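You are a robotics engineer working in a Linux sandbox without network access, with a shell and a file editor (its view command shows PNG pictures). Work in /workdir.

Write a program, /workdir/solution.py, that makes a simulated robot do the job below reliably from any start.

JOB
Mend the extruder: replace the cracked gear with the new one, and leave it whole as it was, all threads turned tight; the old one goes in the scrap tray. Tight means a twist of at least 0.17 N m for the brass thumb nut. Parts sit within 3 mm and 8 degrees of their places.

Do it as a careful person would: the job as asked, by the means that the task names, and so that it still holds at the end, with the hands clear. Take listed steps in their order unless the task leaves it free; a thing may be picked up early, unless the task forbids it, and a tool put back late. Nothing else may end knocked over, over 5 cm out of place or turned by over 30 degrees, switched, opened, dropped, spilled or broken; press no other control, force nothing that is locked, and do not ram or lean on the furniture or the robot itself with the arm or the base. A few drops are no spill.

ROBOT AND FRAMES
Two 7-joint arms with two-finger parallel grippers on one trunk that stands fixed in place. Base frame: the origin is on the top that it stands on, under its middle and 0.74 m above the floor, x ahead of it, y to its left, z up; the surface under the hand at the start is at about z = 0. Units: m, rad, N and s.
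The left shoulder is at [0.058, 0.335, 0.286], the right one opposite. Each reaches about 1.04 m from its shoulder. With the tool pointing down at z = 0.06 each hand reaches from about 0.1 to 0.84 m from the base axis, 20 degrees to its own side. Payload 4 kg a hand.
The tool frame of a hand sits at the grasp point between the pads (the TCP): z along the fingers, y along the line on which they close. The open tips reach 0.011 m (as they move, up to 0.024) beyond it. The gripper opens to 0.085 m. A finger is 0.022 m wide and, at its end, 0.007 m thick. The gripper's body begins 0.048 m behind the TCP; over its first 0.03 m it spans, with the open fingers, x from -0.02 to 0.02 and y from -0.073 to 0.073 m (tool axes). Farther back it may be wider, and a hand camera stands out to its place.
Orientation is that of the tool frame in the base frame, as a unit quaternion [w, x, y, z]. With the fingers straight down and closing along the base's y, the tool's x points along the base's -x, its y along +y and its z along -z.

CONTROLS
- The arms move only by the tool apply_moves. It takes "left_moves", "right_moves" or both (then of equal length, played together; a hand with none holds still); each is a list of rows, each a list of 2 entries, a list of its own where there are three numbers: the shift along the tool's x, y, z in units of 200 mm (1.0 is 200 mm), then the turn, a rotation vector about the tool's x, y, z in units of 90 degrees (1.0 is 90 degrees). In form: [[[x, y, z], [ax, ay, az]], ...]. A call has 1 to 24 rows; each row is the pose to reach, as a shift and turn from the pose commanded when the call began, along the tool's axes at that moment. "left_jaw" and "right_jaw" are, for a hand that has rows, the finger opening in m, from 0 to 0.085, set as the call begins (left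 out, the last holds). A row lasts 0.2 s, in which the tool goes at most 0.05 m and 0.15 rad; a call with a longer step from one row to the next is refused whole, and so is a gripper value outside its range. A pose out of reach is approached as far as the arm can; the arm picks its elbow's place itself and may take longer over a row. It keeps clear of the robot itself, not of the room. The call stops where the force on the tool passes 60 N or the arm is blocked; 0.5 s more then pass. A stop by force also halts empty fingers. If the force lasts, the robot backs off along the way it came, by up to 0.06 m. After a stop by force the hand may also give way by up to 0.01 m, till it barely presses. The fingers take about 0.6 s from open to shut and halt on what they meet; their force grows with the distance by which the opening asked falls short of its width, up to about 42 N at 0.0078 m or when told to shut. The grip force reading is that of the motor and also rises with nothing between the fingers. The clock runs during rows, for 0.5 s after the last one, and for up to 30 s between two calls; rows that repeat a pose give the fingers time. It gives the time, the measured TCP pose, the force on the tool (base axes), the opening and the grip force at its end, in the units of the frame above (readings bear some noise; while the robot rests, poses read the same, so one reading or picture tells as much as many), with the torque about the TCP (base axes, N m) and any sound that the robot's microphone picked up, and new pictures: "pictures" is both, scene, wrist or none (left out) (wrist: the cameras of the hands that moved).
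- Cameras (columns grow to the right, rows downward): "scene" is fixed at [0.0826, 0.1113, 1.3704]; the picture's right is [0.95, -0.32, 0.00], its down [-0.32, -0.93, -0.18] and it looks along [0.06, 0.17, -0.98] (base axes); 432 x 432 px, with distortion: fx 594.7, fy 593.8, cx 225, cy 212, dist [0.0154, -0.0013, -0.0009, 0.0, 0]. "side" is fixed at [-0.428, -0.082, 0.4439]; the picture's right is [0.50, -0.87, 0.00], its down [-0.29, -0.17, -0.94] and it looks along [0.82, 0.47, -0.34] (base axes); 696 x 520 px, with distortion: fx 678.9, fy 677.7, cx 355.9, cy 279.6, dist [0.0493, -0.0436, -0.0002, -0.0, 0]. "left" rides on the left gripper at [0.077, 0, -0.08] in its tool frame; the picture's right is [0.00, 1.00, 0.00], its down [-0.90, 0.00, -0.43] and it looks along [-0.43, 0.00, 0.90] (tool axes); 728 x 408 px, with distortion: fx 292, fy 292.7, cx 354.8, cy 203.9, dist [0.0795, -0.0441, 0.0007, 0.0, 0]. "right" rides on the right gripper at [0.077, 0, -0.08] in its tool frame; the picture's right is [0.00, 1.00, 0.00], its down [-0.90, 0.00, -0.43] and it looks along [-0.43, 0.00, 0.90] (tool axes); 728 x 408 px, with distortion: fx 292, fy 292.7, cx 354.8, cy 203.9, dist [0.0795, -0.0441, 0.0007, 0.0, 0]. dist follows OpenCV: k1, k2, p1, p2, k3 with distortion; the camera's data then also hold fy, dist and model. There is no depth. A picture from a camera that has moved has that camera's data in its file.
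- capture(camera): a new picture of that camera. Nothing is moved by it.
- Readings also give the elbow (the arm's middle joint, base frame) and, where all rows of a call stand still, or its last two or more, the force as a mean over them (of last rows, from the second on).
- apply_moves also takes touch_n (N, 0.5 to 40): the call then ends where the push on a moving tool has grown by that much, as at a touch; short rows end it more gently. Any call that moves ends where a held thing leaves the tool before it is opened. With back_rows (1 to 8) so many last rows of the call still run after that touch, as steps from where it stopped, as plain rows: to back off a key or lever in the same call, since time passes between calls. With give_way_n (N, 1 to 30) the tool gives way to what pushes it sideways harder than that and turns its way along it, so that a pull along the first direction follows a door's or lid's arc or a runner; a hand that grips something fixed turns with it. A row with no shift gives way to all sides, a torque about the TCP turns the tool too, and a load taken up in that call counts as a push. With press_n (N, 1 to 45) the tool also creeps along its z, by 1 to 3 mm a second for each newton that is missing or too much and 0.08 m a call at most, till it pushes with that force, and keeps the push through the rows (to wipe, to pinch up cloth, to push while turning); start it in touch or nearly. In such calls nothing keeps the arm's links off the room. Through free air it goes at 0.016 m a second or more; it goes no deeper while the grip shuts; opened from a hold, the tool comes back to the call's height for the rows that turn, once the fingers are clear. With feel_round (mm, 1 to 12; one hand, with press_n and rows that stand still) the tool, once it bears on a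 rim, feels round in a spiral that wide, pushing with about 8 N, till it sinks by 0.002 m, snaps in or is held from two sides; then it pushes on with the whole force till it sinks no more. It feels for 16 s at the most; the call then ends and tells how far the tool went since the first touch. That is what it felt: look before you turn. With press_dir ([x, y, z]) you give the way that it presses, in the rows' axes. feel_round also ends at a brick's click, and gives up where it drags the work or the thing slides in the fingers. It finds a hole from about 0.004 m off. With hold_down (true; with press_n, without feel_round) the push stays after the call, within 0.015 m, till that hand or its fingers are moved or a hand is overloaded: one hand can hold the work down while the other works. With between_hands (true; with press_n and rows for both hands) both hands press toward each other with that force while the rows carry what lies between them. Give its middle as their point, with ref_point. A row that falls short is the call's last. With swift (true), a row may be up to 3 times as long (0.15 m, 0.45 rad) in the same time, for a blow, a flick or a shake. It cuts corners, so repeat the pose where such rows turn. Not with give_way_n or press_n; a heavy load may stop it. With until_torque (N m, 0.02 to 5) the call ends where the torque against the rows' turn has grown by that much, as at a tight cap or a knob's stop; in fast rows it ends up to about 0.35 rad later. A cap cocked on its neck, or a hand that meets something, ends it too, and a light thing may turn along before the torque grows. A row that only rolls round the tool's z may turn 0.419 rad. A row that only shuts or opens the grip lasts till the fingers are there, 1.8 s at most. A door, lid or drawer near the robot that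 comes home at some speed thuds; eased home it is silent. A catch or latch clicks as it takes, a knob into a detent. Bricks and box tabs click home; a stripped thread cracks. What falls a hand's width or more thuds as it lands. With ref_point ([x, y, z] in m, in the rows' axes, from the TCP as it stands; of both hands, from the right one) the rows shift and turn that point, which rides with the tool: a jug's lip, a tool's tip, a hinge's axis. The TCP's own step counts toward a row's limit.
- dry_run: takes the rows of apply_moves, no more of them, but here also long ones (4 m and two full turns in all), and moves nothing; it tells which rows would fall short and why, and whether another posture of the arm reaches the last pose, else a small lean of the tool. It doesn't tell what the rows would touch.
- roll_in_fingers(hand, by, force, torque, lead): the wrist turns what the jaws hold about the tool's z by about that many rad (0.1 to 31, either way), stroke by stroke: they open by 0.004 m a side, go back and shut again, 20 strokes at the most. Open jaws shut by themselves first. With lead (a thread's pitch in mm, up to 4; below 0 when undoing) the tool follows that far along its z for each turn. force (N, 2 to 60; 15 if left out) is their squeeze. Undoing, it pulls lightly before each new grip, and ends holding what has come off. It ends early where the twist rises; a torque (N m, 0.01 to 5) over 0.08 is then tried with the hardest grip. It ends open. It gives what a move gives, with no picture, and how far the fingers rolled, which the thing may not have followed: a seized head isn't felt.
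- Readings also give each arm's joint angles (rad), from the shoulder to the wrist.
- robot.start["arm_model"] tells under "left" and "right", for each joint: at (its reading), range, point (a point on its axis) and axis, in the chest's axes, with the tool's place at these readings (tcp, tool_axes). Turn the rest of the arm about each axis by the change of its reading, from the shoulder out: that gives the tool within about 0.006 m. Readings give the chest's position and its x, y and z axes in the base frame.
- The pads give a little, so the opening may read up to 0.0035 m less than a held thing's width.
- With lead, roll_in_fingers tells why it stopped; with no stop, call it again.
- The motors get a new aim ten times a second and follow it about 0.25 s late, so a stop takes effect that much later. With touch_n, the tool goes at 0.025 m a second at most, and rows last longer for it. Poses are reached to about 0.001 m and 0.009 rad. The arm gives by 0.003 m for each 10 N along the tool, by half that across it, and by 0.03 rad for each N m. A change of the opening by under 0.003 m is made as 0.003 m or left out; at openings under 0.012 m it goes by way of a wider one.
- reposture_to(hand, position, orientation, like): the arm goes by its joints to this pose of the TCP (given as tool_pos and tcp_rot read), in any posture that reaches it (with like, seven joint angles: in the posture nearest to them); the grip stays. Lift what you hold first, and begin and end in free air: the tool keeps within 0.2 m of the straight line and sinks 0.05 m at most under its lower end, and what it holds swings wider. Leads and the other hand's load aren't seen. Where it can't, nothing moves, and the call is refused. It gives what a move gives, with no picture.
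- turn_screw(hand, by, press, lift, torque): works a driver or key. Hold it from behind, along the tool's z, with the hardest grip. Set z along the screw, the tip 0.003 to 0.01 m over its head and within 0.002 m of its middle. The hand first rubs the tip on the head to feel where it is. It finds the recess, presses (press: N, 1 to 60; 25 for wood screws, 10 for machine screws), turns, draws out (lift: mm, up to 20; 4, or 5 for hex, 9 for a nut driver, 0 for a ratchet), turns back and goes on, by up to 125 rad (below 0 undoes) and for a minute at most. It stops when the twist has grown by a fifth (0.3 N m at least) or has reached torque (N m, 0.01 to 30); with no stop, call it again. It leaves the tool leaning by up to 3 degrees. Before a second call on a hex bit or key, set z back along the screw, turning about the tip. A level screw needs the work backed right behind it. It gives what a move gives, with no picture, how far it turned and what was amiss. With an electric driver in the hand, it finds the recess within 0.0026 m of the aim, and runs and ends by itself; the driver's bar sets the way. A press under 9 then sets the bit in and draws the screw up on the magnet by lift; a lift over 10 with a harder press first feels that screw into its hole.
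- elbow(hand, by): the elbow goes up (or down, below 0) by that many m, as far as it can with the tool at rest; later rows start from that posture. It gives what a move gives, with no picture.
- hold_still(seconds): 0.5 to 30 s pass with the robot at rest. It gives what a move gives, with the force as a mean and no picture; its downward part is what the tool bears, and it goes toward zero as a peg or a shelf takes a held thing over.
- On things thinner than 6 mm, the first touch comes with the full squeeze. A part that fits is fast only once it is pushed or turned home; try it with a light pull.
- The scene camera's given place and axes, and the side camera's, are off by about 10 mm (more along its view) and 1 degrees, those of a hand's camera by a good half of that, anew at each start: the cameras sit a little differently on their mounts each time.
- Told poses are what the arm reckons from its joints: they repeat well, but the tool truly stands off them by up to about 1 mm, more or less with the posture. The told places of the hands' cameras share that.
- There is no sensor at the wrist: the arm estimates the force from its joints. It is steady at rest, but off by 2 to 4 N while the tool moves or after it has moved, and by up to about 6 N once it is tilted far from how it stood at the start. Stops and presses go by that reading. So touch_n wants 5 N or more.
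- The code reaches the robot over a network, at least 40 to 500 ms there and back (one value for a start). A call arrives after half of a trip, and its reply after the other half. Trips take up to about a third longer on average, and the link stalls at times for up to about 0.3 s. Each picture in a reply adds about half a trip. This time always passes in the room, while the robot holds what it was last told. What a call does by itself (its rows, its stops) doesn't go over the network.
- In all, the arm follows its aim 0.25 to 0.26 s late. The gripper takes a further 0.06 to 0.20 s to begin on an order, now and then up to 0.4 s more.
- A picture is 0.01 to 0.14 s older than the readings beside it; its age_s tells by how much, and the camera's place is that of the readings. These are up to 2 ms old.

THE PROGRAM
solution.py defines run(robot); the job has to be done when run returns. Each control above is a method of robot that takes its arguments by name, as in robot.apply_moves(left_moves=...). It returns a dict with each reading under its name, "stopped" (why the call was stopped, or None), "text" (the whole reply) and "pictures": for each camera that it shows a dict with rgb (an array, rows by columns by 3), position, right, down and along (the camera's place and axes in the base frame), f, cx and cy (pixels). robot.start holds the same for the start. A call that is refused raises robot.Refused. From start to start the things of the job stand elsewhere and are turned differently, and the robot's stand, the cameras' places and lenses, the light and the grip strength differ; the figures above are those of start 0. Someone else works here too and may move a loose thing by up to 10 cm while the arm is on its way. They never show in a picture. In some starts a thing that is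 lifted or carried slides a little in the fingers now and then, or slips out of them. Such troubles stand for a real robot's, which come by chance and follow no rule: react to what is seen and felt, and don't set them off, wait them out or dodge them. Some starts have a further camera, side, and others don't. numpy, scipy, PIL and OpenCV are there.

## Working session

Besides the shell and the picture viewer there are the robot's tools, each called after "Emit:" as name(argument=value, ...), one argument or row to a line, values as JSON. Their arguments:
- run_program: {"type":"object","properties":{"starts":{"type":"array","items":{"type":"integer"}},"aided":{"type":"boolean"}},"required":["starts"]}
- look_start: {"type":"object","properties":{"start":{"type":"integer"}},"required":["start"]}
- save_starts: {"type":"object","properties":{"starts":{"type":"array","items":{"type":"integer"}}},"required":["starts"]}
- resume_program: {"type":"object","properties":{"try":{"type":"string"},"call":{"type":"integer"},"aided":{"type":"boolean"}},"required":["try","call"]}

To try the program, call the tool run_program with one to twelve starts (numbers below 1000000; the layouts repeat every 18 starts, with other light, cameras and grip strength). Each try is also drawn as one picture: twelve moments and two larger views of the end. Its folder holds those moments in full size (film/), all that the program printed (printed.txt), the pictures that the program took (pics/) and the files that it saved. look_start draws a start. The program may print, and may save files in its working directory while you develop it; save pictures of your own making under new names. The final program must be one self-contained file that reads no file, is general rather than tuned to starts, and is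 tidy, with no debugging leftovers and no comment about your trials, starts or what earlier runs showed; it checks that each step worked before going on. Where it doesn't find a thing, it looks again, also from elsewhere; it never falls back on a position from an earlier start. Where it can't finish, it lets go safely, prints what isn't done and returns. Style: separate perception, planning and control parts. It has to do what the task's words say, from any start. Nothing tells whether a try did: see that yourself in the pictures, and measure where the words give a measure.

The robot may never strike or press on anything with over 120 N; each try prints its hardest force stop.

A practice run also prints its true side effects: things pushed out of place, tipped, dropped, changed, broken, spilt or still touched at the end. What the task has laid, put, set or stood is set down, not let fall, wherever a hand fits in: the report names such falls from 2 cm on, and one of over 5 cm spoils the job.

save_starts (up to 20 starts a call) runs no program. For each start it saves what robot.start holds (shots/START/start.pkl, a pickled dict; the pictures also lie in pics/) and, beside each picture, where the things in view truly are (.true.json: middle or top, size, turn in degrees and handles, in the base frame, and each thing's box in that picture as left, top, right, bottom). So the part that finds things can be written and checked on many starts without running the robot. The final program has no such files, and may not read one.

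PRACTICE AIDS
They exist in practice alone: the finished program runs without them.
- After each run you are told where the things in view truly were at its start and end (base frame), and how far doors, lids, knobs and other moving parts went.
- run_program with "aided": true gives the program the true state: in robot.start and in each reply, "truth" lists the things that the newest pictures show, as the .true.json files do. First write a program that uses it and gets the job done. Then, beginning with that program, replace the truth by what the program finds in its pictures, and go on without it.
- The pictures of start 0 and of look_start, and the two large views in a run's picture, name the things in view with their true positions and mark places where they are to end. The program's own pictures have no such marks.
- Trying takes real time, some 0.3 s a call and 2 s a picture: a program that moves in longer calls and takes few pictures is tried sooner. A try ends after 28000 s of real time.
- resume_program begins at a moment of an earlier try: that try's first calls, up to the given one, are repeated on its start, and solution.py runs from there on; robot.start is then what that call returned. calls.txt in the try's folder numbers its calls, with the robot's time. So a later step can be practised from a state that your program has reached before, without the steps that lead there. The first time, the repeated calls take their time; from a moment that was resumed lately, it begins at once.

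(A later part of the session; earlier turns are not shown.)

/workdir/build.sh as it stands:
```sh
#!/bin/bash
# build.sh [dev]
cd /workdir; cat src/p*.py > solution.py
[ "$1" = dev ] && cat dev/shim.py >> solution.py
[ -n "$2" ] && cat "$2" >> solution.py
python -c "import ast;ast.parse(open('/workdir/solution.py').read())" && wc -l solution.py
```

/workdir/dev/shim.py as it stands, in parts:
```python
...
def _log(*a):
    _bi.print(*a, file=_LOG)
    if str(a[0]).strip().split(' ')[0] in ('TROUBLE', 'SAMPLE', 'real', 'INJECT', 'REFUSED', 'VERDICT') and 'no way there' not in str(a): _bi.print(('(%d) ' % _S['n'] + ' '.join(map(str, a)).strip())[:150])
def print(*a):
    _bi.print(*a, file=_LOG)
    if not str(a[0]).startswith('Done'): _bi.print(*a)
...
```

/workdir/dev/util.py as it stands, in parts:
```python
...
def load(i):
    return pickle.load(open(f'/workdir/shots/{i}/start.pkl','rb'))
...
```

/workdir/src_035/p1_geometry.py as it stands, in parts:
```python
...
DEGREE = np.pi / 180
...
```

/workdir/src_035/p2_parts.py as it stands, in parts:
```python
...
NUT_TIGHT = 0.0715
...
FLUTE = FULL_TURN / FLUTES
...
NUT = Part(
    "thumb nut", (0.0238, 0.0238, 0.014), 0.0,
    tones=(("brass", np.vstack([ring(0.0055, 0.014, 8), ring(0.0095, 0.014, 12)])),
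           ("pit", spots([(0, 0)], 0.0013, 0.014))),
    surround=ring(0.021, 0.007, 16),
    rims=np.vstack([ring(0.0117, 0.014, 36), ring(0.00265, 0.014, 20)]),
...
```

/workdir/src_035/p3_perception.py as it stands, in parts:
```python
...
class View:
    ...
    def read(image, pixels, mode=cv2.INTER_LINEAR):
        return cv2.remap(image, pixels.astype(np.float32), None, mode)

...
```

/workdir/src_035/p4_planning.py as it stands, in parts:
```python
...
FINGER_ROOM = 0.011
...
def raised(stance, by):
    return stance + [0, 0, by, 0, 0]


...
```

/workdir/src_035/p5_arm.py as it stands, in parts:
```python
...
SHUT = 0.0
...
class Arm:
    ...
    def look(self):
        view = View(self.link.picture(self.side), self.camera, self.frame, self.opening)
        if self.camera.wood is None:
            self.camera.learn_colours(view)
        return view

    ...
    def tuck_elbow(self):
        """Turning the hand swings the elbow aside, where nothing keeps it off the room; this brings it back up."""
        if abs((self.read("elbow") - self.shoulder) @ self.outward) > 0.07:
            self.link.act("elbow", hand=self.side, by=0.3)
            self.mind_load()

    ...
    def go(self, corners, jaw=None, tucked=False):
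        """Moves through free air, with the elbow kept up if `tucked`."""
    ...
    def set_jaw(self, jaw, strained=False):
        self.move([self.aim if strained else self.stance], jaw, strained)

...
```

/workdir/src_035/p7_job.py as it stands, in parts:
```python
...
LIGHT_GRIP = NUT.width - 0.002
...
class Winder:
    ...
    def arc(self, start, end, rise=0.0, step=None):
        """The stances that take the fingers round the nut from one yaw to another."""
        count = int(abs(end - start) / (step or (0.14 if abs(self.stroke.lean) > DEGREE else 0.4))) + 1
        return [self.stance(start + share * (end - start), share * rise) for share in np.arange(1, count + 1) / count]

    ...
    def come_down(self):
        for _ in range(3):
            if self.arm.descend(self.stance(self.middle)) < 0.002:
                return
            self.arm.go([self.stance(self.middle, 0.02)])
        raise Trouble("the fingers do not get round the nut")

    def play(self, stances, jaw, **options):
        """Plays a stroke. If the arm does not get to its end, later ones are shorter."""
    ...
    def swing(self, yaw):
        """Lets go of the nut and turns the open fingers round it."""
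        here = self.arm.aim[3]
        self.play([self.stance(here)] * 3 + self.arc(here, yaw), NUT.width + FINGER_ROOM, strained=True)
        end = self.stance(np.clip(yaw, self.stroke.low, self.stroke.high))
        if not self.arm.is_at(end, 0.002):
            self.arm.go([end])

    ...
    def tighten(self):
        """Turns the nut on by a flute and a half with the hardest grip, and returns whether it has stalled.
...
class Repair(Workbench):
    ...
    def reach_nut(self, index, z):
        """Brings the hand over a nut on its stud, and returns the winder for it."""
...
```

```bash
cd /workdir && sed -n 1,330p src/p4_planning.py
```

```text
# =============================================================================
# Planning
#
# A stance is a hand's pose as five numbers: the grasp point's x, y and z, the
# bearing at which the hand's camera stands (yaw), and the lean about the line
# on which the fingers close, positive with the wrist toward the camera.
# =============================================================================

BENCH_MIDDLE = np.array([0.2, 0.15, 0.0])
BENCH_REACH = 0.7
FINGERS_DOWN = np.diag([1.0, -1.0, -1.0])
UPPER_ARM = 0.421
FOREARM = 0.314
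HAND_LENGTH = 0.3095
LEANS = np.array([0, 10, -10, 20, -20, 30, -30]) * DEGREE
STEEP_LEANS = np.arange(-60, 46, 5) * DEGREE
TIPPED = 45 * DEGREE
HOVER = 0.07
LIFT = 0.04
ABOVE_ALL = 0.34
FINGER_ROOM = 0.011
POST = (((0, 0, 0), (0, 0, 0.04), 0.052), ((0.035, 0, 0.095), (-0.07, 0, 0.095), 0.036),
        ((0, 0, 0.1), (-0.165, 0, 0.7), 0.026))


def tool_axes(stances):
    return Rotation.from_euler("ZY", np.reshape(stances, (-1, 5))[:, 3:]).as_matrix() @ FINGERS_DOWN


def tool_frame(stance):
    return Frame(np.array(stance[:3]), tool_axes(stance)[0])


def stance_of(frame, near_yaw):
    yaw = bearing(frame.axes[:, 1]) + np.pi / 2
    return np.r_[frame.origin, near_yaw + wrap(yaw - near_yaw), np.arcsin(-frame.axes[2, 0])]


def raised(stance, by):
    return stance + [0, 0, by, 0, 0]


def finger_drop(opening, lean):
    """How far the fingertips' lower corner is under the grasp point."""
    return fingertip(opening) * np.cos(lean) + 0.011 * abs(np.sin(lean))


def stance_over(point, aside, height, yaw, lean):
    """The stance that is `aside` from a point toward the camera, and `height` over it; point and yaw may be arrays."""
    point, yaw = np.asarray(point), np.asarray(yaw)
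    return np.stack(np.broadcast_arrays(point[..., 0] + aside * np.cos(yaw), point[..., 1] + aside * np.sin(yaw),
                                        point[..., 2] + height, yaw, lean), -1)


def grip_stance(part, base, yaw, lean):
    """The stance that holds an upright part whose underside's middle is at `base`."""
    aside = (fingertip(part.width) - 0.005) * np.sin(lean)
    return stance_over(base, aside, part.tip_height + finger_drop(part.width, lean), yaw, lean)


def pinch_stance(point, width, floor, yaw, lean):
    """The stance whose pads close on a point with their lower end, as far as the floor lets them."""
    corner = 0.008 * np.clip(lean / (40 * DEGREE), -1, 1) * ramp(point[2] - floor, 0.02, 0.008)
    aside = (fingertip(width) - 0.004) * np.sin(lean) - corner * np.cos(lean)
    return stance_over(point, aside, max(floor + 0.002 - point[2], -0.012) + finger_drop(width, lean), yaw, lean)


def level_lean(in_hand):
    """The lean at which a held part is upright."""
    return np.arctan2(-in_hand.axes[0, 2], -in_hand.axes[2, 2])


def placing_stance(in_hand, base, yaw):
    """The stance that holds a part upright at `base`, given how it lies in the hand."""
    stance = np.array([0, 0, 0, yaw, level_lean(in_hand)])
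    stance[:3] = base - tool_axes(stance)[0] @ in_hand.origin
    return stance


def laying_stance(part, in_hand, opening, place, yaw, lean):
    """The stance with a held part's middle over a place, and the part or else the fingers down on it."""
    frame = tool_frame([0, 0, 0, yaw, lean]).carry(in_hand)
    height = max(-part.lowest(frame), finger_drop(opening, lean))
    return np.r_[place - frame.outward(part.middle) * [1, 1, 0] + height * UP, yaw, lean]


def pointing(part, frame):
    """The bearing along which the fingers are to pass a part, or None if any will do."""
    if np.sin(frame.tilt) > (np.sin(TIPPED) if part.long else 0.2):
        return bearing(frame.axes[:, 2])
    return frame.yaw + np.pi / 2 * (frame.tilt > TIPPED) if part.long else None


def yaw_lead(in_hand, lean):
    """The hand's yaw less that of the part that it holds."""
    return -tool_frame([0, 0, 0, 0, lean]).carry(in_hand).yaw


def between(start, end, step, turn_step):
    """Stances from after `start` up to `end`, no farther apart than the steps."""
    change = np.asarray(end) - start
    count = int(np.ceil(max(np.linalg.norm(change[:3]) / step, np.linalg.norm(change[3:]) / turn_step, 1e-9)))
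    return start + np.arange(1, count + 1)[:, None] / count * change


def passes(track, stance):
    miss = track - stance
    return bool(((np.linalg.norm(miss[:, :3], axis=1) < 0.02) & (np.linalg.norm(miss[:, 3:], axis=1) < 0.2)).any())


def likeness(stances, others, scales):
    """For each stance about how many of the others lie within the scales of it."""
    misses = (np.asarray(stances)[..., None, :] - np.reshape(others, (-1, 5))) / scales
    return np.exp(-(misses ** 2).sum(-1)).sum(-1)


def hand_balls(opening):
    """The hand as balls in its own frame: x, y, z, radius."""
    balls = [(0, 0, z, 0.045) for z in np.arange(-0.13, -0.32, -0.036)]
    balls += [(0.081, 0, -0.092, 0.02), (0.052, 0, -0.105, 0.012), (-0.034, 0, -0.093, 0.021), (0, 0, -0.07, 0.024)]
    for side in (-1, 1):
        balls += [(0, side * (opening / 2 + 0.002), fingertip(opening) - 0.01, 0.01),
                  (0, side * (opening / 2 + 0.008), -0.012, 0.014), (0, side * (opening / 2 + 0.016), -0.035, 0.017),
                  (0, side * (0.048 + 0.08 * opening), -0.05 - 0.22 * opening, 0.019), (0.058, side * 0.03, -0.143, 0.022)]
    return np.array(balls)


def finger_balls(opening):
    """The hand as balls, with the fingers' ends in finer detail."""
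    ends = [(x * (0.011 - radius), side * (opening / 2 + radius), fingertip(opening) - back, radius)
            for back, radius in ((0.0035, 0.0035), (0.011, 0.004), (0.02, 0.005)) for x in (-1, 0, 1) for side in (-1, 1)]
    balls = hand_balls(opening)
    return np.vstack([balls[balls[:, 2] < 0], ends])


def part_balls(part, in_hand):
    """A held part as balls in the hand's frame."""
    length, width, height = part.size
    radius = height / 2
    centres = outline(length / 2 - radius, width / 2 - radius, radius, 4 if part.long else 2, 1)[:, :3]
    return np.c_[in_hand.outward(centres), np.full(len(centres), radius)]


def forearm_direction(spans):
    """From the elbow to the wrist, for wrists at these spans from the shoulder, with the elbow up."""
    reach = np.linalg.norm(spans, axis=1)
    dip = np.arccos(np.clip((reach ** 2 + FOREARM ** 2 - UPPER_ARM ** 2) / (2 * reach * FOREARM), -1, 1))
    slope, way = np.arcsin(spans[:, 2] / reach) - dip, np.arctan2(spans[:, 1], spans[:, 0])
    return np.c_[np.cos(slope) * np.cos(way), np.cos(slope) * np.sin(way), np.sin(slope)]


def wrist_angles(forearm, axes, way, yaw):
    """How far the hand is bent from the forearm, how much of that is downward, and how far it is twisted.

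    A hand that is bent upward may come back with the wrist turned inside out."""
    hinge = np.cross(forearm, axes[:, :, 2])
    bend = np.arccos(np.clip((forearm * axes[:, :, 2]).sum(1), -1, 1))
    droop = np.arcsin(np.clip(hinge[:, 1] * np.cos(way) - hinge[:, 0] * np.sin(way), -1, 1))
    twist = np.arctan2((hinge * axes[:, :, 0]).sum(1), -(hinge * axes[:, :, 1]).sum(1))
    return bend, droop, yaw - way + wrap(twist - yaw + way)


def segment_distance(points, start, end):
    start, along = np.asarray(start, float), np.subtract(end, start)
    share = np.clip((points - start) @ along / (along @ along), 0, 1)
    return np.linalg.norm(points - start - share[..., None] * along, axis=-1)


@dataclass(eq=False)
class Thing:
    """A part and where it is believed to be. It is not `in_the_way` while it is held or lost."""
    part: Part
    frame: Frame
    in_the_way: bool = True

    def distance(self, points):
        local = self.frame.inward(points)
        return np.min([solid.distance(local) for solid in self.part.solids], 0)

    def hull(self):
        return self.frame.outward(np.vstack([solid.corners for solid in self.part.solids]))

    def footprint(self):
        return self.hull() * [1, 1, 0]

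    def box(self, margin):
        length, width, height = self.part.size
        return self.frame.outward(list(itertools.product((-length / 2 - margin, length / 2 + margin),
                                                         (-width / 2 - margin, width / 2 + margin), (0, height))))


class Space:
    """Where there is room: air through which a camera has seen the table or a known thing, and bare places on the table."""
    LOW = np.array([-0.3, -0.6, 0.005])
    SHAPE = (110, 145, 30)
    CELL = 0.01

    def __init__(self):
        self.cells = self.LOW + self.CELL * np.moveaxis(np.indices(self.SHAPE), 0, -1)
        self.air = np.zeros(self.SHAPE, bool)
        self.bare = np.zeros(self.SHAPE[:2], bool)
        self.depth = self.elbow_room = self.inland = None

    def absorb(self, view, things):
        wood = (view.tone("wood", view.colours) > 0.5).astype(np.uint8) * view.clear
        wood = cv2.morphologyEx(wood, cv2.MORPH_OPEN, np.ones((5, 5), np.uint8))
        self.bare |= view.read(wood, view.project(self.cells[:, :, 0] * [1, 1, 0]), cv2.INTER_NEAREST) > 0
        for thing in things:
            if thing.part is not LEAFLET:
                view.paint(wood, thing.box(0.008), 1)
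            elif view.hand is None:
                view.paint(wood, thing.hull(), 1)
        pixels = view.project(self.cells.reshape(-1, self.SHAPE[2], 3))
        self.air |= view.read(wood * view.clear, pixels, cv2.INTER_NEAREST).reshape(self.SHAPE) > 0
        self.depth = None

    def refresh(self, body):
        """Measures the room at each cell. What is unseen counts as an obstacle if it is of some size and stands."""
        if self.depth is None:
            bare = ndimage.binary_opening(self.bare, np.ones((4, 4)))
            air = self.air | bare[:, :, None]
            for start, end, radius in body:
                air |= segment_distance(self.cells, start, end) < radius + 0.03
            blobs, _ = ndimage.label(ndimage.binary_opening(~air, np.ones((3, 3, 3))))
            air = ~np.isin(blobs, np.setdiff1d(blobs[:, :, 0], 0))
            air = np.pad(air, ((0, 0), (0, 0), (0, 8)), constant_values=True)
            self.depth = self.CELL * (ndimage.distance_transform_edt(air) - ndimage.distance_transform_edt(~air))
            self.elbow_room = self.CELL * (ndimage.distance_transform_edt(self.bare) - 0.5)
            self.inland = self.CELL * ndimage.distance_transform_edt(self.table_top(bare))

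    def table_top(self, bare):
        """The hull of those bare patches that reach the middle of the bench."""
        patches, _ = ndimage.label(bare)
        central = np.linalg.norm(self.cells[:, :, 0] - BENCH_MIDDLE, axis=-1) < BENCH_REACH / 2
        cells = np.argwhere(np.isin(patches, patches[central & bare]))[:, ::-1].astype(np.int32)
        top = np.zeros(bare.shape, np.uint8)
        return cv2.fillConvexPoly(top, cv2.convexHull(cells), 1) if len(cells) else top

    def lookup(self, table, points):
        index = np.moveaxis((points - self.LOW) / self.CELL, -1, 0)
        return ndimage.map_coordinates(table, index[:table.ndim], order=1, mode="nearest")


@dataclass
class Grip:
    """How a hand is to hold a part: one lean, and a yaw at each place where it has to be."""
    side: str
    lean: float
    yaws: list
    cost: float


@dataclass
class Hold:
    """How a hand holds a part: by `stance`, if the part stands at the origin and the hand's yaw is 0.

    `lead` is the hand's yaw less the part's, or None if that is free."""
    side: str
    stance: np.ndarray
    lead: float = None

    @staticmethod
    def plain(side, part, lean, lead=None):
        return Hold(side, grip_stance(part, np.zeros(3), 0.0, lean), lead)

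    def at(self, bases, yaws):
        x, y, z, _, lean = self.stance
        sideways = y * np.stack([-np.sin(yaws), np.cos(yaws), 0 * yaws], -1)
        return stance_over(bases + sideways, x, z, yaws, lean)


@dataclass
class Pinch:
    """A way to get at a part that lies anyhow. It is `tight` if a finger may meet something else."""
    side: str
    stance: np.ndarray
    width: float
    cost: float
    tight: bool


@dataclass
class Stroke:
    """The yaws between which a hand can turn a nut."""
    lean: float
    low: float
    high: float
    pace: float


BARRED = 50.0


def waypoints(start, end, shoulder):
    """Two stances, then others straight over them, on arcs round the shoulder, and strewn round the line between them."""
    heights = {start[2], end[2], max(start[2], end[2]) + 0.03, 0.13, 0.18, 0.26, ABOVE_ALL, 0.39}
    over = [(*foot[:2], z, *angles) for foot in (start, end) for z in heights if z >= foot[2]
            for angles in (start[3:], end[3:])]
    ways = np.linspace(bearing(start[:3] - shoulder), bearing(end[:3] - shoulder), 7)
    arcs = [(*(shoulder + radius * heading(way))[:2], z, yaw, 0) for way, yaw in zip(ways, np.linspace(start[3], end[3], 7))
            for radius in (0.4, 0.5) for z in (0.26, ABOVE_ALL + 0.02)]
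    count, draw = 400, np.random.default_rng(0).uniform
    strewn = start + np.clip(draw(-0.2, 1.2, (count, 3)), 0, 1)[:, [0, 0, 0, 1, 2]] * (end - start)
    strewn[:, :2] += draw(-1, 1, (count, 2)) * np.linspace(0.03, 0.33, count)[:, None]
    strewn[:, 2] += draw(0, 1, count) ** 2 * (0.4 - strewn[:, 2])
    return np.vstack([start, end, over, arcs, strewn])


class Roadmap:
    """Straight legs between waypoints, from the first to the second. Legs are examined only as they look promising."""

    def __init__(self, points, toll):
        tolls = toll(points)
        self.points, tolls, self.toll = points[tolls < BARRED], tolls[tolls < BARRED], toll
        change = self.points[:, None] - self.points
        self.lengths = 0.02 + np.hypot(0.8 * np.linalg.norm(change[..., :3], axis=2), 0.08 * np.linalg.norm(change[..., 3:], axis=2))
        self.costs = 1.15 * self.lengths + 3 * np.maximum(tolls, tolls[:, None])
        self.examined = np.eye(len(tolls), dtype=bool)
        self.shunned = []

    def shun(self, stance):
        self.shunned.append(stance)
        self.examined = np.isinf(self.costs)

    def examine(self, legs):
        tracks = [between(self.points[a], self.points[b], 0.02, 0.2) for a, b in legs]
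        stances = np.vstack(tracks)
        tolls = self.toll(stances) + likeness(stances, self.shunned, [0.06, 0.06, 0.06, 0.4, 0.4])
        for (a, b), toll in zip(legs, np.split(tolls, np.cumsum([len(track) for track in tracks]))):
            cost = self.lengths[a, b] + 3 * toll.max() + 0.3 * toll.sum() if toll.max() < BARRED else np.inf
```

```bash
cd /workdir && sed -n 330,600p src/p4_planning.py
```

```text
            cost = self.lengths[a, b] + 3 * toll.max() + 0.3 * toll.sum() if toll.max() < BARRED else np.inf
            self.costs[a, b], self.examined[a, b] = cost, True

    def best(self, patience=40):
        """The corners of the best way, or None. After so many rounds the best of those examined will do."""
        for rounds in range(3 * patience):
            known, before = dijkstra(np.where(self.examined, self.costs, np.inf), indices=0, return_predecessors=True)
            through = dijkstra(self.costs, indices=0)[:, None] + self.costs + dijkstra(self.costs.T, indices=1)
            through[self.examined] = np.inf
            if through.min() >= known[1] or (rounds > patience and np.isfinite(known[1])):
                break
            self.examine(np.column_stack(np.unravel_index(np.argpartition(through.ravel(), 150)[:150], through.shape)))
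        if np.isinf(known[1]):
            return None
        way = [1]
        while before[way[0]]:
            way.insert(0, before[way[0]])
        return list(self.points[way])


class Planner:
    def __init__(self, shoulders):
        self.shoulders = shoulders
        self.space = Space()
        self.things = []
        self.limbs = {side: [] for side in shoulders}
        self.refused = {side: [] for side in shoulders}
        self.body = list(POST) + [(shoulder * [1, 1, 0], shoulder + 0.02 * UP, 0.047) for shoulder in shoulders.values()]

    def facing(self, side, point):
        return bearing(np.asarray(point)[:3] - self.shoulders[side])

    def yaws(self, side, point, step=15 * DEGREE):
        return self.facing(side, point) + np.arange(-np.pi, np.pi + 1e-6, step)

    def strain(self, side, stances, balls, ignore=()):
        """For each stance how near it is to each limit: 0 with room to spare, 1 at the limit.

        The limits are the robot's own body, reach, the wrist's twist, known things and unseen space."""
        self.space.refresh(self.body)
        shape, stances = np.shape(stances)[:-1], np.reshape(stances, (-1, 5))
        axes = tool_axes(stances)
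        wrist = stances[:, :3] - HAND_LENGTH * axes[:, :, 2]
        span = wrist - self.shoulders[side]
        forearm = forearm_direction(span)
        links = [wrist - back * forearm for back in (0.06, 0.13, 0.22, FOREARM)]
        links.append(0.7 * links[-1] + 0.3 * self.shoulders[side])
        points = np.concatenate([stances[:, None, :3] + np.einsum("mij,nj->mni", axes, balls[:, :3]), np.stack(links, 1)], 1)
        radii = np.r_[balls[:, 3], np.full(len(links), 0.045)]

        def gap(distances):
            return (np.min(distances, 0) - radii).min(1) if len(distances) else np.ones(len(stances))

        others = [limb for other, limbs in self.limbs.items() if other != side for limb in limbs]
        body = gap([segment_distance(points, start, end) - radius for start, end, radius in self.body + others])
        things = gap([thing.distance(points) for thing in self.things if thing.in_the_way and thing not in ignore])
        unseen = gap([self.space.lookup(self.space.depth, points)])
        reach = np.linalg.norm(span, axis=1)
        way = np.arctan2(span[:, 1], span[:, 0])
        bend, droop, twist = np.array(wrist_angles(forearm, axes, way, stances[:, 3])) / DEGREE
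        elbow_ahead = np.hypot(*span[:, :2].T) - FOREARM * np.hypot(*forearm[:, :2].T)
        joints = np.max([(reach - 0.66) / 0.055, (0.32 - reach) / 0.055, (bend - 104) / 10, (25 - droop) / 15,
                         (0.14 - elbow_ahead) / 0.11, (np.abs(way) / DEGREE - 120) / 25], 0)
        terms = [(0.034 - body) / 0.024, joints, (np.abs(twist) - 140) / 40, (0.02 - things) / 0.018, (0.035 - unseen) / 0.025]
        return np.maximum(np.stack(terms, -1), 0).reshape(*shape, -1)

    def cost(self, side, stances, balls, ignore=(), strict=False):
        """The robot's own limits bar a stance; if `strict`, so do the others. Those like a refused one are dear."""
        strain = self.strain(side, stances, balls, ignore)
        barred = (strain[..., :5 if strict else 3] > 1).any(-1)
        refused = likeness(stances, self.refused[side], [0.02, 0.02, 0.1, 0.5, 0.1])
        return (np.minimum(strain, 1) ** 2 + 5 * np.clip(strain - 1, 0, 2)).sum(-1) + 10 * refused + BARRED * barred

    def visit_cost(self, side, stances, width, ignore, strict=False):
        """What it costs to come down to stances from above, with the fingers open round something so wide."""
        balls = hand_balls(width + FINGER_ROOM)
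        return np.max([self.cost(side, raised(stances, lift), balls, ignore, strict) for lift in (0, HOVER)], 0)

    def yaws_along(self, side, point, way):
        """The yaws that go along a bearing, one way round or the other; all yaws if it is None."""
        middle = self.facing(side, point)
        return self.yaws(side, point) if way is None else middle + wrap(way + np.array([0, np.pi]) - middle)

    def grips(self, part, places, sides=("left", "right"), leans=LEANS):
        """The grips that serve at all places, best first. A place is a frame and the things to ignore there."""
        grips = []
        for side, lean, flip in itertools.product(sides, leans, (0, 1) if part.long else (0,)):
            yaws, total = [], 2.5 * abs(lean) + 4 * lean ** 2
            for frame, ignore in places:
                options = self.yaws_along(side, frame.origin, pointing(part, frame))
                options = options[[flip]] if part.long else options
                costs = self.visit_cost(side, grip_stance(part, frame.origin, options, lean), part.width, ignore)
                costs = costs + 0.03 * np.abs(options - (yaws[-1] if yaws else self.facing(side, frame.origin)))
                yaws.append(options[costs.argmin()])
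                total += costs.min()
            if total < BARRED:
                grips.append(Grip(side, lean, yaws, total))
        return sorted(grips, key=lambda grip: grip.cost)

    def approaches(self, thing, side, stances, width, failed):
        """Yields as pinches those stances at a thing that the arm can take; they cost more if like a `failed` one."""
        balls = finger_balls(width and width + FINGER_ROOM)
        tight = self.strain(side, stances, balls, [thing])[:, 3] > 1.05
        costs = np.max([self.cost(side, raised(stances, lift), balls, [thing]) for lift in (0, HOVER)], 0)
        for stance, cost, squeezed in zip(stances, costs, tight):
            again = sum(passes(stance[None], other) for other in failed)
            if cost < BARRED:
                yield Pinch(side, stance, width, cost + stance[4] ** 2 + 2 * again + 4 * squeezed, squeezed)

    def pinches(self, thing, failed, bound_for=None):
        """The ways to take a part that lies anyhow, best first.

        The best can lay it in the thing that it is `bound_for`, or else turn it farthest toward upright."""
        part, frame = thing.part, thing.frame
        points, width = part.flanks if frame.tilt > TIPPED else part.handles
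        goal, slack = part.next_rest(frame.tilt)
        found = []
        for side, point in itertools.product(self.shoulders, points):
            place = frame.outward(point)
            yaws = self.yaws_along(side, place, pointing(part, frame))
            stances = np.vstack([pinch_stance(place, width, max(part.lowest(frame), 0), yaws, lean) for lean in STEEP_LEANS])
            for pinch in self.approaches(thing, side, stances, width, failed):
                if bound_for:
                    pinch.cost += min(self.delivery(Hold.plain(side, part, pinch.stance[4]), width, bound_for)[1], 4)
                else:
                    level = level_lean(tool_frame(pinch.stance).relate(frame))
                    short = abs(level - np.clip(level, STEEP_LEANS[1], STEEP_LEANS[-1])) - goal
                    pinch.cost += 3 * max(short - slack / 2, 0) + 3 * (short > 0.95 * slack) + 20 * np.abs(point[:2]).sum() - 100 * place[2]
                found.append(pinch)
        return sorted(found, key=lambda pinch: pinch.cost)

    def delivery(self, hold, width, tray, yaw_now=None):
        """The best yaw at which a hold lays its part in a tray, and what that costs."""
        floor = tray.frame.origin + TRAY_FLOOR * UP
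        yaws = self.yaws(hold.side, floor)
        costs = self.visit_cost(hold.side, hold.at(floor, yaws), width, [tray])
        costs += 0.1 * np.abs(yaws - (yaws.mean() if yaw_now is None else yaw_now))
        return yaws[costs.argmin()], costs.min()

    def drags(self, thing, failed):
        """The ways to set the shut fingers on a part on the table, best first, and the shift that gives it most room."""
        part, frame, footprint = thing.part, thing.frame, thing.footprint()
        height = max(frame.outward(solid.corners)[:, 2].max() for solid in part.solids)
        top = np.r_[frame.outward(part.solids[0].corners.mean(0))[:2], height]

        def room_along(shift):
            rooms = [self.room(thing, footprint + share * shift) for share in (0.3, 1)]
            return sum(room.min() + room.mean() for room in rooms)

        found = []
        for side in self.shoulders:
            stances = np.vstack([pinch_stance(top, 0, height, self.yaws(side, top), lean) for lean in STEEP_LEANS[::3]])
            found += self.approaches(thing, side, stances, 0, failed)
        return sorted(found, key=lambda pinch: pinch.cost), max(ring(0.04, 0, 16)[:, :3], key=room_along)

    def room(self, thing, points):
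        """How far points on the table are from all that is not bare table or this thing."""
        self.space.refresh(self.body)
        others = [other.distance(points) - 0.008 for other in self.things if other.in_the_way and other is not thing]
        return np.min([self.space.lookup(self.space.elbow_room, points), *others], 0)

    def vacant(self, points):
        """Which points lie neither in unseen space nor in the extruder's body."""
        self.space.refresh(self.body)
        gaps = [EXTRUDER_BODY.distance(thing.frame.inward(points)) for thing in self.things if thing.part is EXTRUDER]
        return np.min([self.space.lookup(self.space.depth, points), *gaps], 0) > 0

    def strokes(self, side, base, ignore):
        """The ways to turn a nut whose underside is at `base`, fastest first."""
        balls, strokes = hand_balls(NUT.width + FINGER_ROOM), []
        for lean in np.arange(-30, 31, 5) * DEGREE:
            yaws = self.yaws(side, base, 4 * DEGREE)
            stances = grip_stance(NUT, base, yaws, lean)
            strain = np.maximum(self.strain(side, stances, balls, ignore), self.strain(side, raised(stances, 0.03), balls, ignore))
            for limits, doubt in ((5, 1), (3, 10)):
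                runs, count = ndimage.label((strain[:, :limits] <= 1).all(1))
                for run in range(1, count + 1):
                    inside = np.flatnonzero(runs == run)
                    while len(inside) > (36 if abs(lean) > DEGREE else 50):
                        inside = inside[1:] if strain[inside[0]].sum() > strain[inside[-1]].sum() else inside[:-1]
                    width = yaws[inside[-1]] - yaws[inside[0]]
                    if width > 35 * DEGREE:
                        pace = (2.5 / width + (2.9 if abs(lean) > DEGREE else 1.0)) * (1 + abs(lean)) * doubt
                        strokes.append(Stroke(lean, yaws[inside[0]], yaws[inside[-1]], pace))
        return sorted(strokes, key=lambda stroke: stroke.pace)

    def parking(self, thing, holds, near, yaw_now, shun=()):
        """The best place on the table for a thing that all the holds reach, and the first hold's yaw there; or None."""
        part = thing.part
        length, width, _ = part.size
        steps = np.arange(-0.44, 0.45, 0.02)
        bases = lattice(near[0] + steps, near[1] + steps, 0).reshape(-1, 3)
        for place in shun:
            bases = bases[np.linalg.norm(bases - place * [1, 1, 0], axis=1) > 0.05]
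        self.space.refresh(self.body)
        remoteness = (4 * np.linalg.norm(bases - near * [1, 1, 0], axis=1)
                      + 0.6 * ramp(self.space.lookup(self.space.depth, bases), 0.16, 0.05))
        best, least = None, BARRED
        turns = [0.0] if holds[0].lead is None else np.arange(0, FULL_TURN, 15 * DEGREE)
        for yaw in turns:
            cores = bases[:, None] + np.linspace(-1, 1, 3)[:, None] * (length - width) / 2 * heading(yaw)
            room = self.room(thing, cores).min(1) - width / 2
            costs = remoteness + 2.5 * ramp(room, 0.06, 0.012) ** 3
            chosen = np.flatnonzero(room > 0.012)
            chosen = chosen[np.argsort(costs[chosen])[:400 // len(turns) + 150]]
            if not len(chosen):
                continue
            places, costs, first = bases[chosen], costs[chosen], None
            for hold in holds:
                middle = np.array([[self.facing(hold.side, place)] for place in places])
                yaws = middle + (np.arange(-165, 166, 15) * DEGREE if hold.lead is None else wrap(yaw + hold.lead - middle))
                visits = self.visit_cost(hold.side, hold.at(places[:, None], yaws), width, [thing], True)
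                if first is None:
                    visits = visits + 0.12 * np.abs(yaws - yaw_now)
                    first = yaws[np.arange(len(yaws)), visits.argmin(1)]
                costs = costs + visits.min(1)
            if costs.min() < least:
                best, least = (Frame.upright(places[costs.argmin()], yaw), first[costs.argmin()]), costs.min()
        return best

    def vantages(self, side, target, height, balls, ahead=0.015, leans=LEANS):
        """Stances about `height` over a target that lies `ahead` on the camera's side, and their costs, best first."""
        options = itertools.product(leans, (-0.02, 0, 0.04), (-0.05, 0, 0.05), self.yaws(side, target),
                                    (height, height + 0.06, max(height, ABOVE_ALL - target[2])))
        lean, more, aside, yaw, over = np.array(list(options)).T
        behind = ahead + more - over * np.tan(lean)
        stances = np.c_[target[0] - behind * np.cos(yaw) - aside * np.sin(yaw),
                        target[1] - behind * np.sin(yaw) + aside * np.cos(yaw), target[2] + over, yaw, lean]
        costs = (self.cost(side, stances, balls, strict=True) + 6 * (np.abs(more) + np.abs(aside)) + 2 * np.abs(lean)
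                 + 2 * (over > height) + 15 * (over - height))
        order = [k for k in np.argsort(costs) if costs[k] < BARRED]
        return stances[order], costs[order]

    def outposts(self, near):
        """Places spread over the table from which to look round, the nearest first."""
        self.space.refresh(self.body)
        places, chosen = self.space.cells[:, :, 0][self.space.inland > 0.08] * [1, 1, 0], [near]
        for _ in range(10):
            places = places[np.linalg.norm(places - chosen[-1], axis=1) > 0.2]
            chosen += list(places[np.argsort(np.linalg.norm(places - near, axis=1))[:1]])
        return chosen[1:]

    def roadmap(self, side, start, end, balls, laden):
        """The ways from one stance to another. They may be as strained as their ends are only close to these.

        A load is best carried low and over the table."""
        ends = np.array([start, end])
        at_ends = self.strain(side, ends, balls)

        def toll(stances):
            strain = self.strain(side, stances, balls)
            gaps = np.linalg.norm(stances[:, None, :3] - ends[:, :3], axis=2)
            granted = (at_ends + 0.02 - 6 * np.maximum(gaps - 0.03, 0)[:, :, None]).max(1)
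            collides = (strain > np.maximum(granted + 0.25, 1))[:, 3:].any(1)
            excess = np.maximum(strain - np.maximum(granted, 0.4), 0) @ [1, 1, 1, 3, 2]
            hazard = 0.6 * np.maximum(stances[:, 2] - 0.13, 0) + 0.15 * ramp(self.space.lookup(self.space.inland, stances[:, :3]), 0.06, 0)
            return excess + BARRED * collides + laden * hazard

        return Roadmap(waypoints(start, end, self.shoulders[side]), toll)
```

```bash
cd /workdir && cat > dev/lint.py <<'EOF'
import ast, re, sys, glob, collections
src = ''.join(open(f).read() for f in sorted(glob.glob('/workdir/src/p*.py')))
tree = ast.parse(src)
words = collections.Counter()
for n in ast.walk(tree):
    if isinstance(n, ast.Name) and isinstance(n.ctx, ast.Load): words[n.id] += 1
    if isinstance(n, ast.Attribute) and isinstance(n.ctx, ast.Load): words[n.attr] += 1
for n in ast.walk(tree):
    if isinstance(n, (ast.FunctionDef, ast.ClassDef)) and not words[n.name] and not n.name.startswith('__'): print('unused def', n.name)
    if isinstance(n, ast.Attribute) and isinstance(n.ctx, ast.Store) and not words[n.attr]: print('unused attr', n.attr)
    if isinstance(n, (ast.Import, ast.ImportFrom)):
        for a in n.names:
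            if not words[a.asname or a.name]: print('unused import', a.name)
    if isinstance(n, ast.FunctionDef):
        loads = {m.id for m in ast.walk(n) if isinstance(m, ast.Name) and isinstance(m.ctx, ast.Load)}
        for m in ast.walk(n):
            if isinstance(m, ast.Name) and isinstance(m.ctx, ast.Store) and m.id not in loads and m.id != '_': print('unused local', n.name, m.id)
        for a in n.args.args:
            if a.arg not in loads and a.arg != 'self': print('unused arg', n.name, a.arg)
        if n.end_lineno - n.lineno > 36: print('long def', n.name, n.end_lineno - n.lineno)
for n in tree.body:
    if isinstance(n, ast.Assign):
        for t in n.targets:
            if not words[t.id]: print('unused const', t.id)
LIM = int(sys.argv[1]) if len(sys.argv) > 1 else 120
for f in sorted(glob.glob('/workdir/src/p*.py')):
    for i, l in enumerate(open(f).read().split('\n')):
        if len(l) > LIM: print('%s:%d:%d' % (f[13:15], i + 1, len(l)), l.strip()[:200] if len(sys.argv) > 2 else '', end='\n' if len(sys.argv) > 2 else ' ')
        if l != l.rstrip(): print('trailing', f, i + 1)
print()
for m in re.finditer(r'\n{4,}', src): print('blank run at', src[:m.start()].count('\n') + 1)
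for m in re.finditer(r'[^\n]\n\n?(?=(def |class |@dataclass|# ====.*\n# [A-Z]))', src):
    ln = src[:m.start()].count('\n') + 1
    if not src.split('\n')[ln - 1].startswith(('@', '#')): print('few blanks after', ln)
EOF
python dev/lint.py 120 v
```

```text
unused def inverse
p2:39:126 return [(x, 0, self.tip_height + 0.012) for x in ((0, -0.025, 0.025, -0.05, 0.05) if self.long else (0,))], self.width
p2:88:127 NEW_GEAR = replace(GEAR, name="new gear", tones=GEAR.tones + (("grey", GEAR_WEB),), looks=GEAR.looks + (("grey", "face rim"),))
p2:89:129 OLD_GEAR = replace(GEAR, name="cracked gear", tones=GEAR.tones + (("tan", GEAR_WEB),), looks=GEAR.looks + (("tan", "face rim"),))
p2:117:125 Solid(0.006, 0.006, 0, SHAFT_TOP, (SHAFT_X, 0)), *[Solid(0.005, 0.005, 0, STUD_TOP, end) for end in BRIDGE_ENDS],
p2:140:126 tones=(("orange", on_leaflet((0.1, 0.068), (0.17, 0.068), 8)), ("orange", on_leaflet((-0.025, 0.095), (0.035, 0.095), 6)),
p2:141:125 ("grey", on_leaflet((-0.21, 0.012), (0.21, 0.012), 30)), ("grey", on_leaflet((-0.21, 0.122), (0.21, 0.122), 30))),
p3:187:122 return min(ways, key=lambda way: sum(view.tone("orange", view.sample(way.outward(marks))[0]).sum() for view in views))
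p3:280:141 return rough.score > (0.35 if part.long else part.doubt) and fine.score > 0.35 and level_distance(fine.frame.origin, seat.origin) < 0.002
p3:308:121 A part's picture has zones: face and rim of its first solid, the rest, bore and other holes, and what is about it."""
p3:320:128 self.layers = [np.where(seen, view.tone(tone, colours, self.cell), UNSEEN).astype(np.float32) for tone, _ in part.looks]
p3:337:121 for solid in sorted(self.part.solids, key=lambda solid: -abs(height - np.clip(height, solid.bottom, solid.top))):
p3:348:122 """For each of the part's looks its area in this pose, and how much of that fits at each shift across the view."""
p3:351:123 return [mask.sum() for mask in masks], [cv2.matchTemplate(*pair, cv2.TM_CCORR) for pair in zip(self.layers, masks)]
p3:424:121 surplus = frame.yaw - self.frame.yaw - wrap(frame.yaw - self.frame.yaw, min(self.part.period, np.pi) or 1e-9)
p4:124:123 (0, side * (0.048 + 0.08 * opening), -0.05 - 0.22 * opening, 0.019), (0.058, side * 0.03, -0.143, 0.022)]
p4:131:122 for back, radius in ((0.0035, 0.0035), (0.011, 0.004), (0.02, 0.005)) for x in (-1, 0, 1) for side in (-1, 1)]
p4:193:124 """Where there is room: air through which a camera has seen the table or a known thing, and bare places on the table."""
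p4:295:122 """Two stances, then others straight over them, on arcs round the shoulder, and strewn round the line between them."""
p4:300:124 arcs = [(*(shoulder + radius * heading(way))[:2], z, yaw, 0) for way, yaw in zip(ways, np.linspace(start[3], end[3], 7))
p4:316:133 self.lengths = 0.02 + np.hypot(0.8 * np.linalg.norm(change[..., :3], axis=2), 0.08 * np.linalg.norm(change[..., 3:], axis=2))
p4:357:121 self.body = list(POST) + [(shoulder * [1, 1, 0], shoulder + 0.02 * UP, 0.047) for shoulder in shoulders.values()]
p4:377:125 points = np.concatenate([stances[:, None, :3] + np.einsum("mij,nj->mni", axes, balls[:, :3]), np.stack(links, 1)], 1)
p4:393:127 terms = [(0.034 - body) / 0.024, joints, (np.abs(twist) - 140) / 40, (0.02 - things) / 0.018, (0.035 - unseen) / 0.025]
p4:450:125 stances = np.vstack([pinch_stance(place, width, max(part.lowest(frame), 0), yaws, lean) for lean in STEEP_LEANS])
p4:457:140 pinch.cost += 3 * max(short - slack / 2, 0) + 3 * (short > 0.95 * slack) + 20 * np.abs(point[:2]).sum() - 100 * place[2]
p4:470:121 """The ways to set the shut fingers on a part on the table, best first, and the shift that gives it most room."""
p4:503:131 strain = np.maximum(self.strain(side, stances, balls, ignore), self.strain(side, raised(stances, 0.03), balls, ignore))
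p4:540:124 yaws = middle + (np.arange(-165, 166, 15) * DEGREE if hold.lead is None else wrap(yaw + hold.lead - middle))
p4:585:139 hazard = 0.6 * np.maximum(stances[:, 2] - 0.13, 0) + 0.15 * ramp(self.space.lookup(self.space.inland, stances[:, :3]), 0.06, 0)
p6:55:124 found = locate(view, thing.part, thing.frame.origin * [1, 1, 0], reach, avoid=self.elsewhere(thing.part, thing))
p6:152:124 yield weight * found.score, places[:1] + [place for place in places[1:] if self.extruder.distance(place) < 0.05]
p6:157:131 return (0.4 + 0.6 * self.planner.vacant(points)) * ramp(np.linalg.norm(points - thing.frame.origin, axis=-1), 1.2, 0.2)
p6:346:122 If none does, or only one that leans over `spare_lean` more than needed there, it moves the thing nearer first."""
p6:469:121 """Brings a hand over the first of the pinches that it can reach, and returns that; those tried join `failed`."""
p7:234:125 """Shifts the scene camera so that it shows the extruder where the hand's camera has found it, and maps the bench."""
p7:249:124 """Lifts a part from its seat and stows it, again if it slips back. It ends standing on the table or in the tray."""
p7:309:126 lambda: self.reach_nut(index, nut.frame.origin[2]).unscrew(nut), lambda arm: self.park(arm, shun=berth))
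p7:312:121 self.take_off(self.bridge, self.bridge.frame, lambda: self.lift_off(self.bridge, self.bridge_grips()), self.park)
p7:349:121 arm, grip = self.fetch_for(thing, (seat, self.assembly()), DEGREE, sides=[self.worker.side], leans=leans)

few blanks after 1392
```

```bash
cd /workdir && sed -n 120,170p dev/shim.py; grep -h "still\|=== step [89]" runs/038_start30[4-7]/log.txt; python - <<'EOF'
import pickle,glob
for r in ('304','305','308'):
    fs=sorted(glob.glob('/workdir/runs/038_start%s/v*.pkl'%r))
    for f in (fs[0],*fs[-12:]):
        d=pickle.load(open(f,'rb')); print(r,f[-7:],[(t['name'][:6],t['centre'],t['yaw'],t.get('tilt')) for t in d['truth'] if 'nut' in t['name'] or 'bridge' in t['name']])
    print(d['truth'][1]); break
EOF
```

```text
    return f[1]
RESUME = None
_steps, _init = Repair.steps, Repair.__init__
def _init2(self, robot):
    if not RESUME: return _init(self, robot)
    f = _pickle.load(_gzip.open('/workdir/runs/%s/state%d.gz' % RESUME)); robot.start.setdefault('arm_model', {s: dict(point=[[0.06, y, -0.128]]) for s, y in (('left', .33), ('right', -.33))})
    _init(self, robot); made = {f[2]: self}
    for k, v in f[3].items(): self.__dict__[k] = _thaw(v, made)
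    self.link.robot, self.link.readings = robot, robot.start
def _steps2(self):
    def wrapped(k, step):
        def inner():
            if RESUME and k < RESUME[1]: return
            _log('=== step %d begins after call %d' % (k, _S['n']))
            if k: _pickle.dump(_freeze(self, set()), _gzip.open('state%d.gz' % k, 'wb', compresslevel=1))
            try: step()
            except Trouble: raise
            except Exception:
                _log('SAMPLE CRASH'); print(_tb.format_exc()); raise
        return inner
    return [(name, wrapped(k, step)) for k, (name, step) in enumerate(_steps(self))]
Repair.steps, Repair.__init__ = _steps2, _init2
_run = run
def run(robot):
    try: _run(_Robot(robot))
    finally: _log('real %.0f s, cpu %.0f s, calls %d, pictures %d' % (_time.time() - _S['t0'], _time.process_time(), _S['n'], _S['pics']))
_tno = Repair.take_nut_off
def _tno2(self, index):
    if index == 0:
        _pickle.dump(dict(air=np.packbits(self.planner.space.air), bare=self.planner.space.bare, things=[(t.part.name, t.frame.origin, t.frame.yaw, t.in_the_way) for t in self.planner.things], mount=self.overhead.mount), open('space.pkl', 'wb'))
    return _tno(self, index)
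Repair.take_nut_off = _tno2

_rec = Workbench.recover
def _rec2(self, thing, seat=None):
    n = _S['n']; _S['post'] = []
    try:
        r = _rec(self, thing, seat); _log('VERDICT recovered', thing.part.name, 'from', n, 'on seat' if r else '', *_S['post']); return r
    except Trouble:
        _log('VERDICT LOST', thing.part.name, 'from', n, *_S['post']); raise
Workbench.recover = _rec2
=== step 8 begins after call 186
   still -0.70 231 236 true [-74.0] [-87.0]
   still 0.91 241 246 true [-87.0] [-87.0]
   still 0.91 249 254 true [-87.0] [-87.0]
=== step 9 begins after call 256
   still -0.58 307 312 true [-151.0] [-159.0]
   still 0.13 315 320 true [-159.0] [-164.0]
   still 0.95 324 329 true [-164.0] [-164.0]
   still 0.93 332 337 true [-164.0] [-165.0]
=== step 8 begins after call 252
   still -0.77 300 305 true [-63.0] [-73.0]
   still 0.68 310 315 true [-73.0] [-76.0]
   still 0.93 318 323 true [-76.0] [-77.0]
=== step 9 begins after call 325
   still -0.75 370 375 true [-115.0] [-128.0]
   still 0.89 380 385 true [-128.0] [-129.0]
   still 0.90 388 393 true [-129.0] [-129.0]
=== step 8 begins after call 253
   still -0.77 300 305 true [-115.0] [-125.0]
   still 0.92 310 315 true [-125.0] [-126.0]
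   still 0.75 318 323 true [-126.0] [-128.0]
=== step 9 begins after call 326
   still 0.58 380 385 true [65.0] [41.0]
   still 0.79 388 393 true [41.0] [39.0]
=== step 8 begins after call 198
   still -0.34 244 249 true [-62.0] [-69.0]
   still 0.65 252 257 true [-69.0] [-70.0]
=== step 9 begins after call 260
   still -0.38 313 318 true [-161.0] [-168.0]
   still 0.81 323 328 true [-168.0] [-171.0]
   still 0.98 331 336 true [-171.0] [-171.0]
304 009.pkl [('idler ', [0.082, 0.17, 0.055], -134.0, 0), ('brass ', [0.121, 0.21, 0.078], -134.0, 0), ('brass ', [0.043, 0.13, 0.078], -134.0, 0)]
304 259.pkl [('idler ', [0.081, 0.17, 0.055], -134.0, 0), ('brass ', [0.242, 0.169, 0.007], -54.0, 0), ('brass ', [0.043, 0.13, 0.079], -87.0, 0)]
304 263.pkl [('idler ', [0.081, 0.17, 0.055], -134.0, 0), ('brass ', [0.242, 0.169, 0.007], -54.0, 0), ('brass ', [0.043, 0.13, 0.079], -87.0, 0)]
304 267.pkl [('idler ', [0.081, 0.17, 0.055], -134.0, 0), ('brass ', [0.121, 0.21, 0.109], -142.0, 0), ('brass ', [0.043, 0.13, 0.079], -87.0, 0)]
304 272.pkl [('idler ', [0.081, 0.17, 0.055], -134.0, 0), ('brass ', [0.121, 0.21, 0.083], -143.0, 0), ('brass ', [0.043, 0.13, 0.079], -87.0, 0)]
304 307.pkl [('idler ', [0.081, 0.17, 0.055], -134.0, 0), ('brass ', [0.121, 0.21, 0.078], -151.0, 0), ('brass ', [0.043, 0.13, 0.079], -87.0, 0)]
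304 312.pkl [('idler ', [0.081, 0.17, 0.055], -134.0, 0), ('brass ', [0.121, 0.21, 0.078], -159.0, 0), ('brass ', [0.043, 0.13, 0.079], -87.0, 0)]
304 315.pkl [('idler ', [0.081, 0.17, 0.055], -134.0, 0), ('brass ', [0.121, 0.21, 0.078], -159.0, 0), ('brass ', [0.043, 0.13, 0.079], -87.0, 0)]
304 320.pkl [('idler ', [0.081, 0.17, 0.055], -134.0, 0), ('brass ', [0.121, 0.21, 0.078], -164.0, 0), ('brass ', [0.043, 0.13, 0.079], -87.0, 0)]
304 324.pkl [('idler ', [0.081, 0.17, 0.055], -134.0, 0), ('brass ', [0.121, 0.21, 0.078], -164.0, 0), ('brass ', [0.043, 0.13, 0.079], -87.0, 0)]
304 329.pkl [('idler ', [0.081, 0.17, 0.055], -134.0, 0), ('brass ', [0.121, 0.21, 0.078], -164.0, 0), ('brass ', [0.043, 0.13, 0.079], -87.0, 0)]
304 332.pkl [('idler ', [0.081, 0.17, 0.055], -134.0, 0), ('brass ', [0.121, 0.21, 0.078], -164.0, 0), ('brass ', [0.043, 0.13, 0.079], -87.0, 0)]
304 337.pkl [('idler ', [0.081, 0.17, 0.055], -134.0, 0), ('brass ', [0.121, 0.21, 0.078], -165.0, 0), ('brass ', [0.043, 0.13, 0.079], -87.0, 0)]
{'name': 'idler bridge', 'centre': [0.081, 0.17, 0.055], 'size': [0.126, 0.036, 0.034], 'yaw': -134.0, 'tilt': 0, 'foot_top_z': [0.038, 0.072]}
```

```bash
cd /workdir && cat > /tmp/r.py <<'EOF'
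RESUME=('038_start304', 9)
_st3 = Repair.steps
def _recheck(self):
    w = self.reach_nut(1, NUT_TIGHT); w.come_down()
    for _ in range(2): w.tighten()
    a = w.arm
    w.swing(w.middle + 20*DEGREE)
    r0 = a.link.robot.hold_still(seconds=0.5); _log('SAMPLE torque open', r0['right_torque'])
    a.set_jaw(SHUT)
    r0 = a.link.robot.hold_still(seconds=0.5); _log('SAMPLE torque shut', r0['right_torque'])
    y = w.middle + 20*DEGREE
    for k in range(6):
        w.play(w.arc(y, y - 2*DEGREE), None, strained=True); y -= 2*DEGREE
        _log('SAMPLE torque', k, a.read('torque'))
    a.set_jaw(NUT.width + FINGER_ROOM, strained=True)
    a.go([raised(a.stance, 0.03)])
def _st4(self):
    return _st3(self) + [('recheck', lambda: _recheck(self))]
Repair.steps = _st4
EOF
./build.sh dev /tmp/r.py
```

```text
2780 solution.py
```

Emit:
resume_program(
  try="038_start304",
  call=256,
  aided=true,
)

```text
start 304: the program ran to its end; ended at 736 s after 110 calls; force stops 0; side effects: none; picture: runs/039_start304/film.png
truly, at the start (base frame, m): gear middle [0.286, 0.322, 0.013], turned -24.0 degrees; idler bridge middle [0.082, 0.17, 0.055], turned -134.0 degrees; brass thumb nut middle [0.121, 0.21, 0.078], turned -134.0 degrees; brass thumb nut middle [0.043, 0.13, 0.078], turned -134.0 degrees; cracked gear middle [0.076, 0.164, 0.052], turned -134.0 degrees; tray top [0.298, 0.477, 0.004], turned -50.0 degrees; leaflet middle [0.436, 0.014, 0.133], turned -140.0 degrees; scrap tray middle [0.298, 0.477, 0.015], turned -50.0 degrees
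truly, at the end (base frame, m): gear middle [0.076, 0.165, 0.052], turned -37.0 degrees; idler bridge middle [0.081, 0.17, 0.055], turned -134.0 degrees; brass thumb nut middle [0.121, 0.21, 0.078], turned -165.0 degrees; brass thumb nut middle [0.043, 0.13, 0.078], turned -103.0 degrees; cracked gear middle [0.297, 0.477, 0.017], turned 138.0 degrees; tray top [0.298, 0.477, 0.004], turned -50.0 degrees; leaflet middle [0.436, 0.014, 0.133], turned -140.0 degrees
(98) SAMPLE torque open [0.07, 0.05, 0.18]
(100) SAMPLE torque shut [0.04, 0.16, 0.26]
(101) SAMPLE torque 0 [-0.12  0.15  0.23]
(102) SAMPLE torque 1 [-0.09  0.14 -0.04]
(103) SAMPLE torque 2 [0.17 0.31 0.19]
(104) SAMPLE torque 3 [0.13 0.39 0.18]
(105) SAMPLE torque 4 [-0.02  0.3   0.21]
(106) SAMPLE torque 5 [-0.13  0.07  0.14]
(110) real 1345 s, cpu 2 s, calls 110, pictures 14
```

```bash
cd /workdir && ls runs | tail -1; grep -h "still\|SAMPLE" runs/039*/log.txt | grep -v hold_still
```

```text
039_start304
   still -0.80 52 57 true [-151.0] [-163.0]
   still 0.92 62 67 true [-164.0] [-164.0]
   still 0.85 70 75 true [-164.0] [-165.0]
   still -0.79 82 87 true [-87.0] [-98.0]
   still 0.23 90 95 true [-98.0] [-103.0]
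SAMPLE torque open [0.07, 0.05, 0.18]
SAMPLE torque shut [0.04, 0.16, 0.26]
SAMPLE torque 0 [-0.12  0.15  0.23]
SAMPLE torque 1 [-0.09  0.14 -0.04]
SAMPLE torque 2 [0.17 0.31 0.19]
SAMPLE torque 3 [0.13 0.39 0.18]
SAMPLE torque 4 [-0.02  0.3   0.21]
SAMPLE torque 5 [-0.13  0.07  0.14]
```

```bash
cd /workdir && cat > /tmp/r.py <<'EOF'
RESUME=('038_start304', 9)
_st3 = Repair.steps
def _yaws(a, tag):
    v = a.look(); _log('SAMPLE', tag, [(t['name'][:5], t['centre'][2], t['yaw'], t['foot_top_z']) for t in v.truth if 'nut' in t['name'] or 'bridge' in t['name']])
def _recheck(self, k, grips):
    w = self.reach_nut(k, NUT_TIGHT); w.come_down(); a = w.arm
    _yaws(a, 'nut %d before' % k)
    for g in grips:
        start = w.middle + 0.75 * FLUTE
        w.swing(start); a.set_jaw(g)
        w.play(w.arc(start, start - 1.5 * FLUTE, step=5 * DEGREE), None, strained=True)
        tq, gf = a.read('torque'), a.read('gripper_force')
        a.set_jaw(NUT.width + FINGER_ROOM, strained=True); w.swing(start); a.tuck_elbow()
        _yaws(a, ' g%.0f t%.2f' % (gf, tq[2]))
    w.swing(w.middle)
    a.go([raised(a.stance, 0.03)])
L, H = LIGHT_GRIP, SHUT
def _st4(self):
    s = _st3(self)
    return s[:9] + [('a', lambda: _recheck(self, 1, [L, H, H]))] + s[9:] + [('b', lambda: _recheck(self, 1, [L, L, H, H, H])), ('c', lambda: _recheck(self, 0, [L, H, H])), ('d', lambda: _recheck(self, 1, [L, H, H]))]
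Repair.steps = _st4
EOF
./build.sh dev /tmp/r.py
```

```text
2782 solution.py
```

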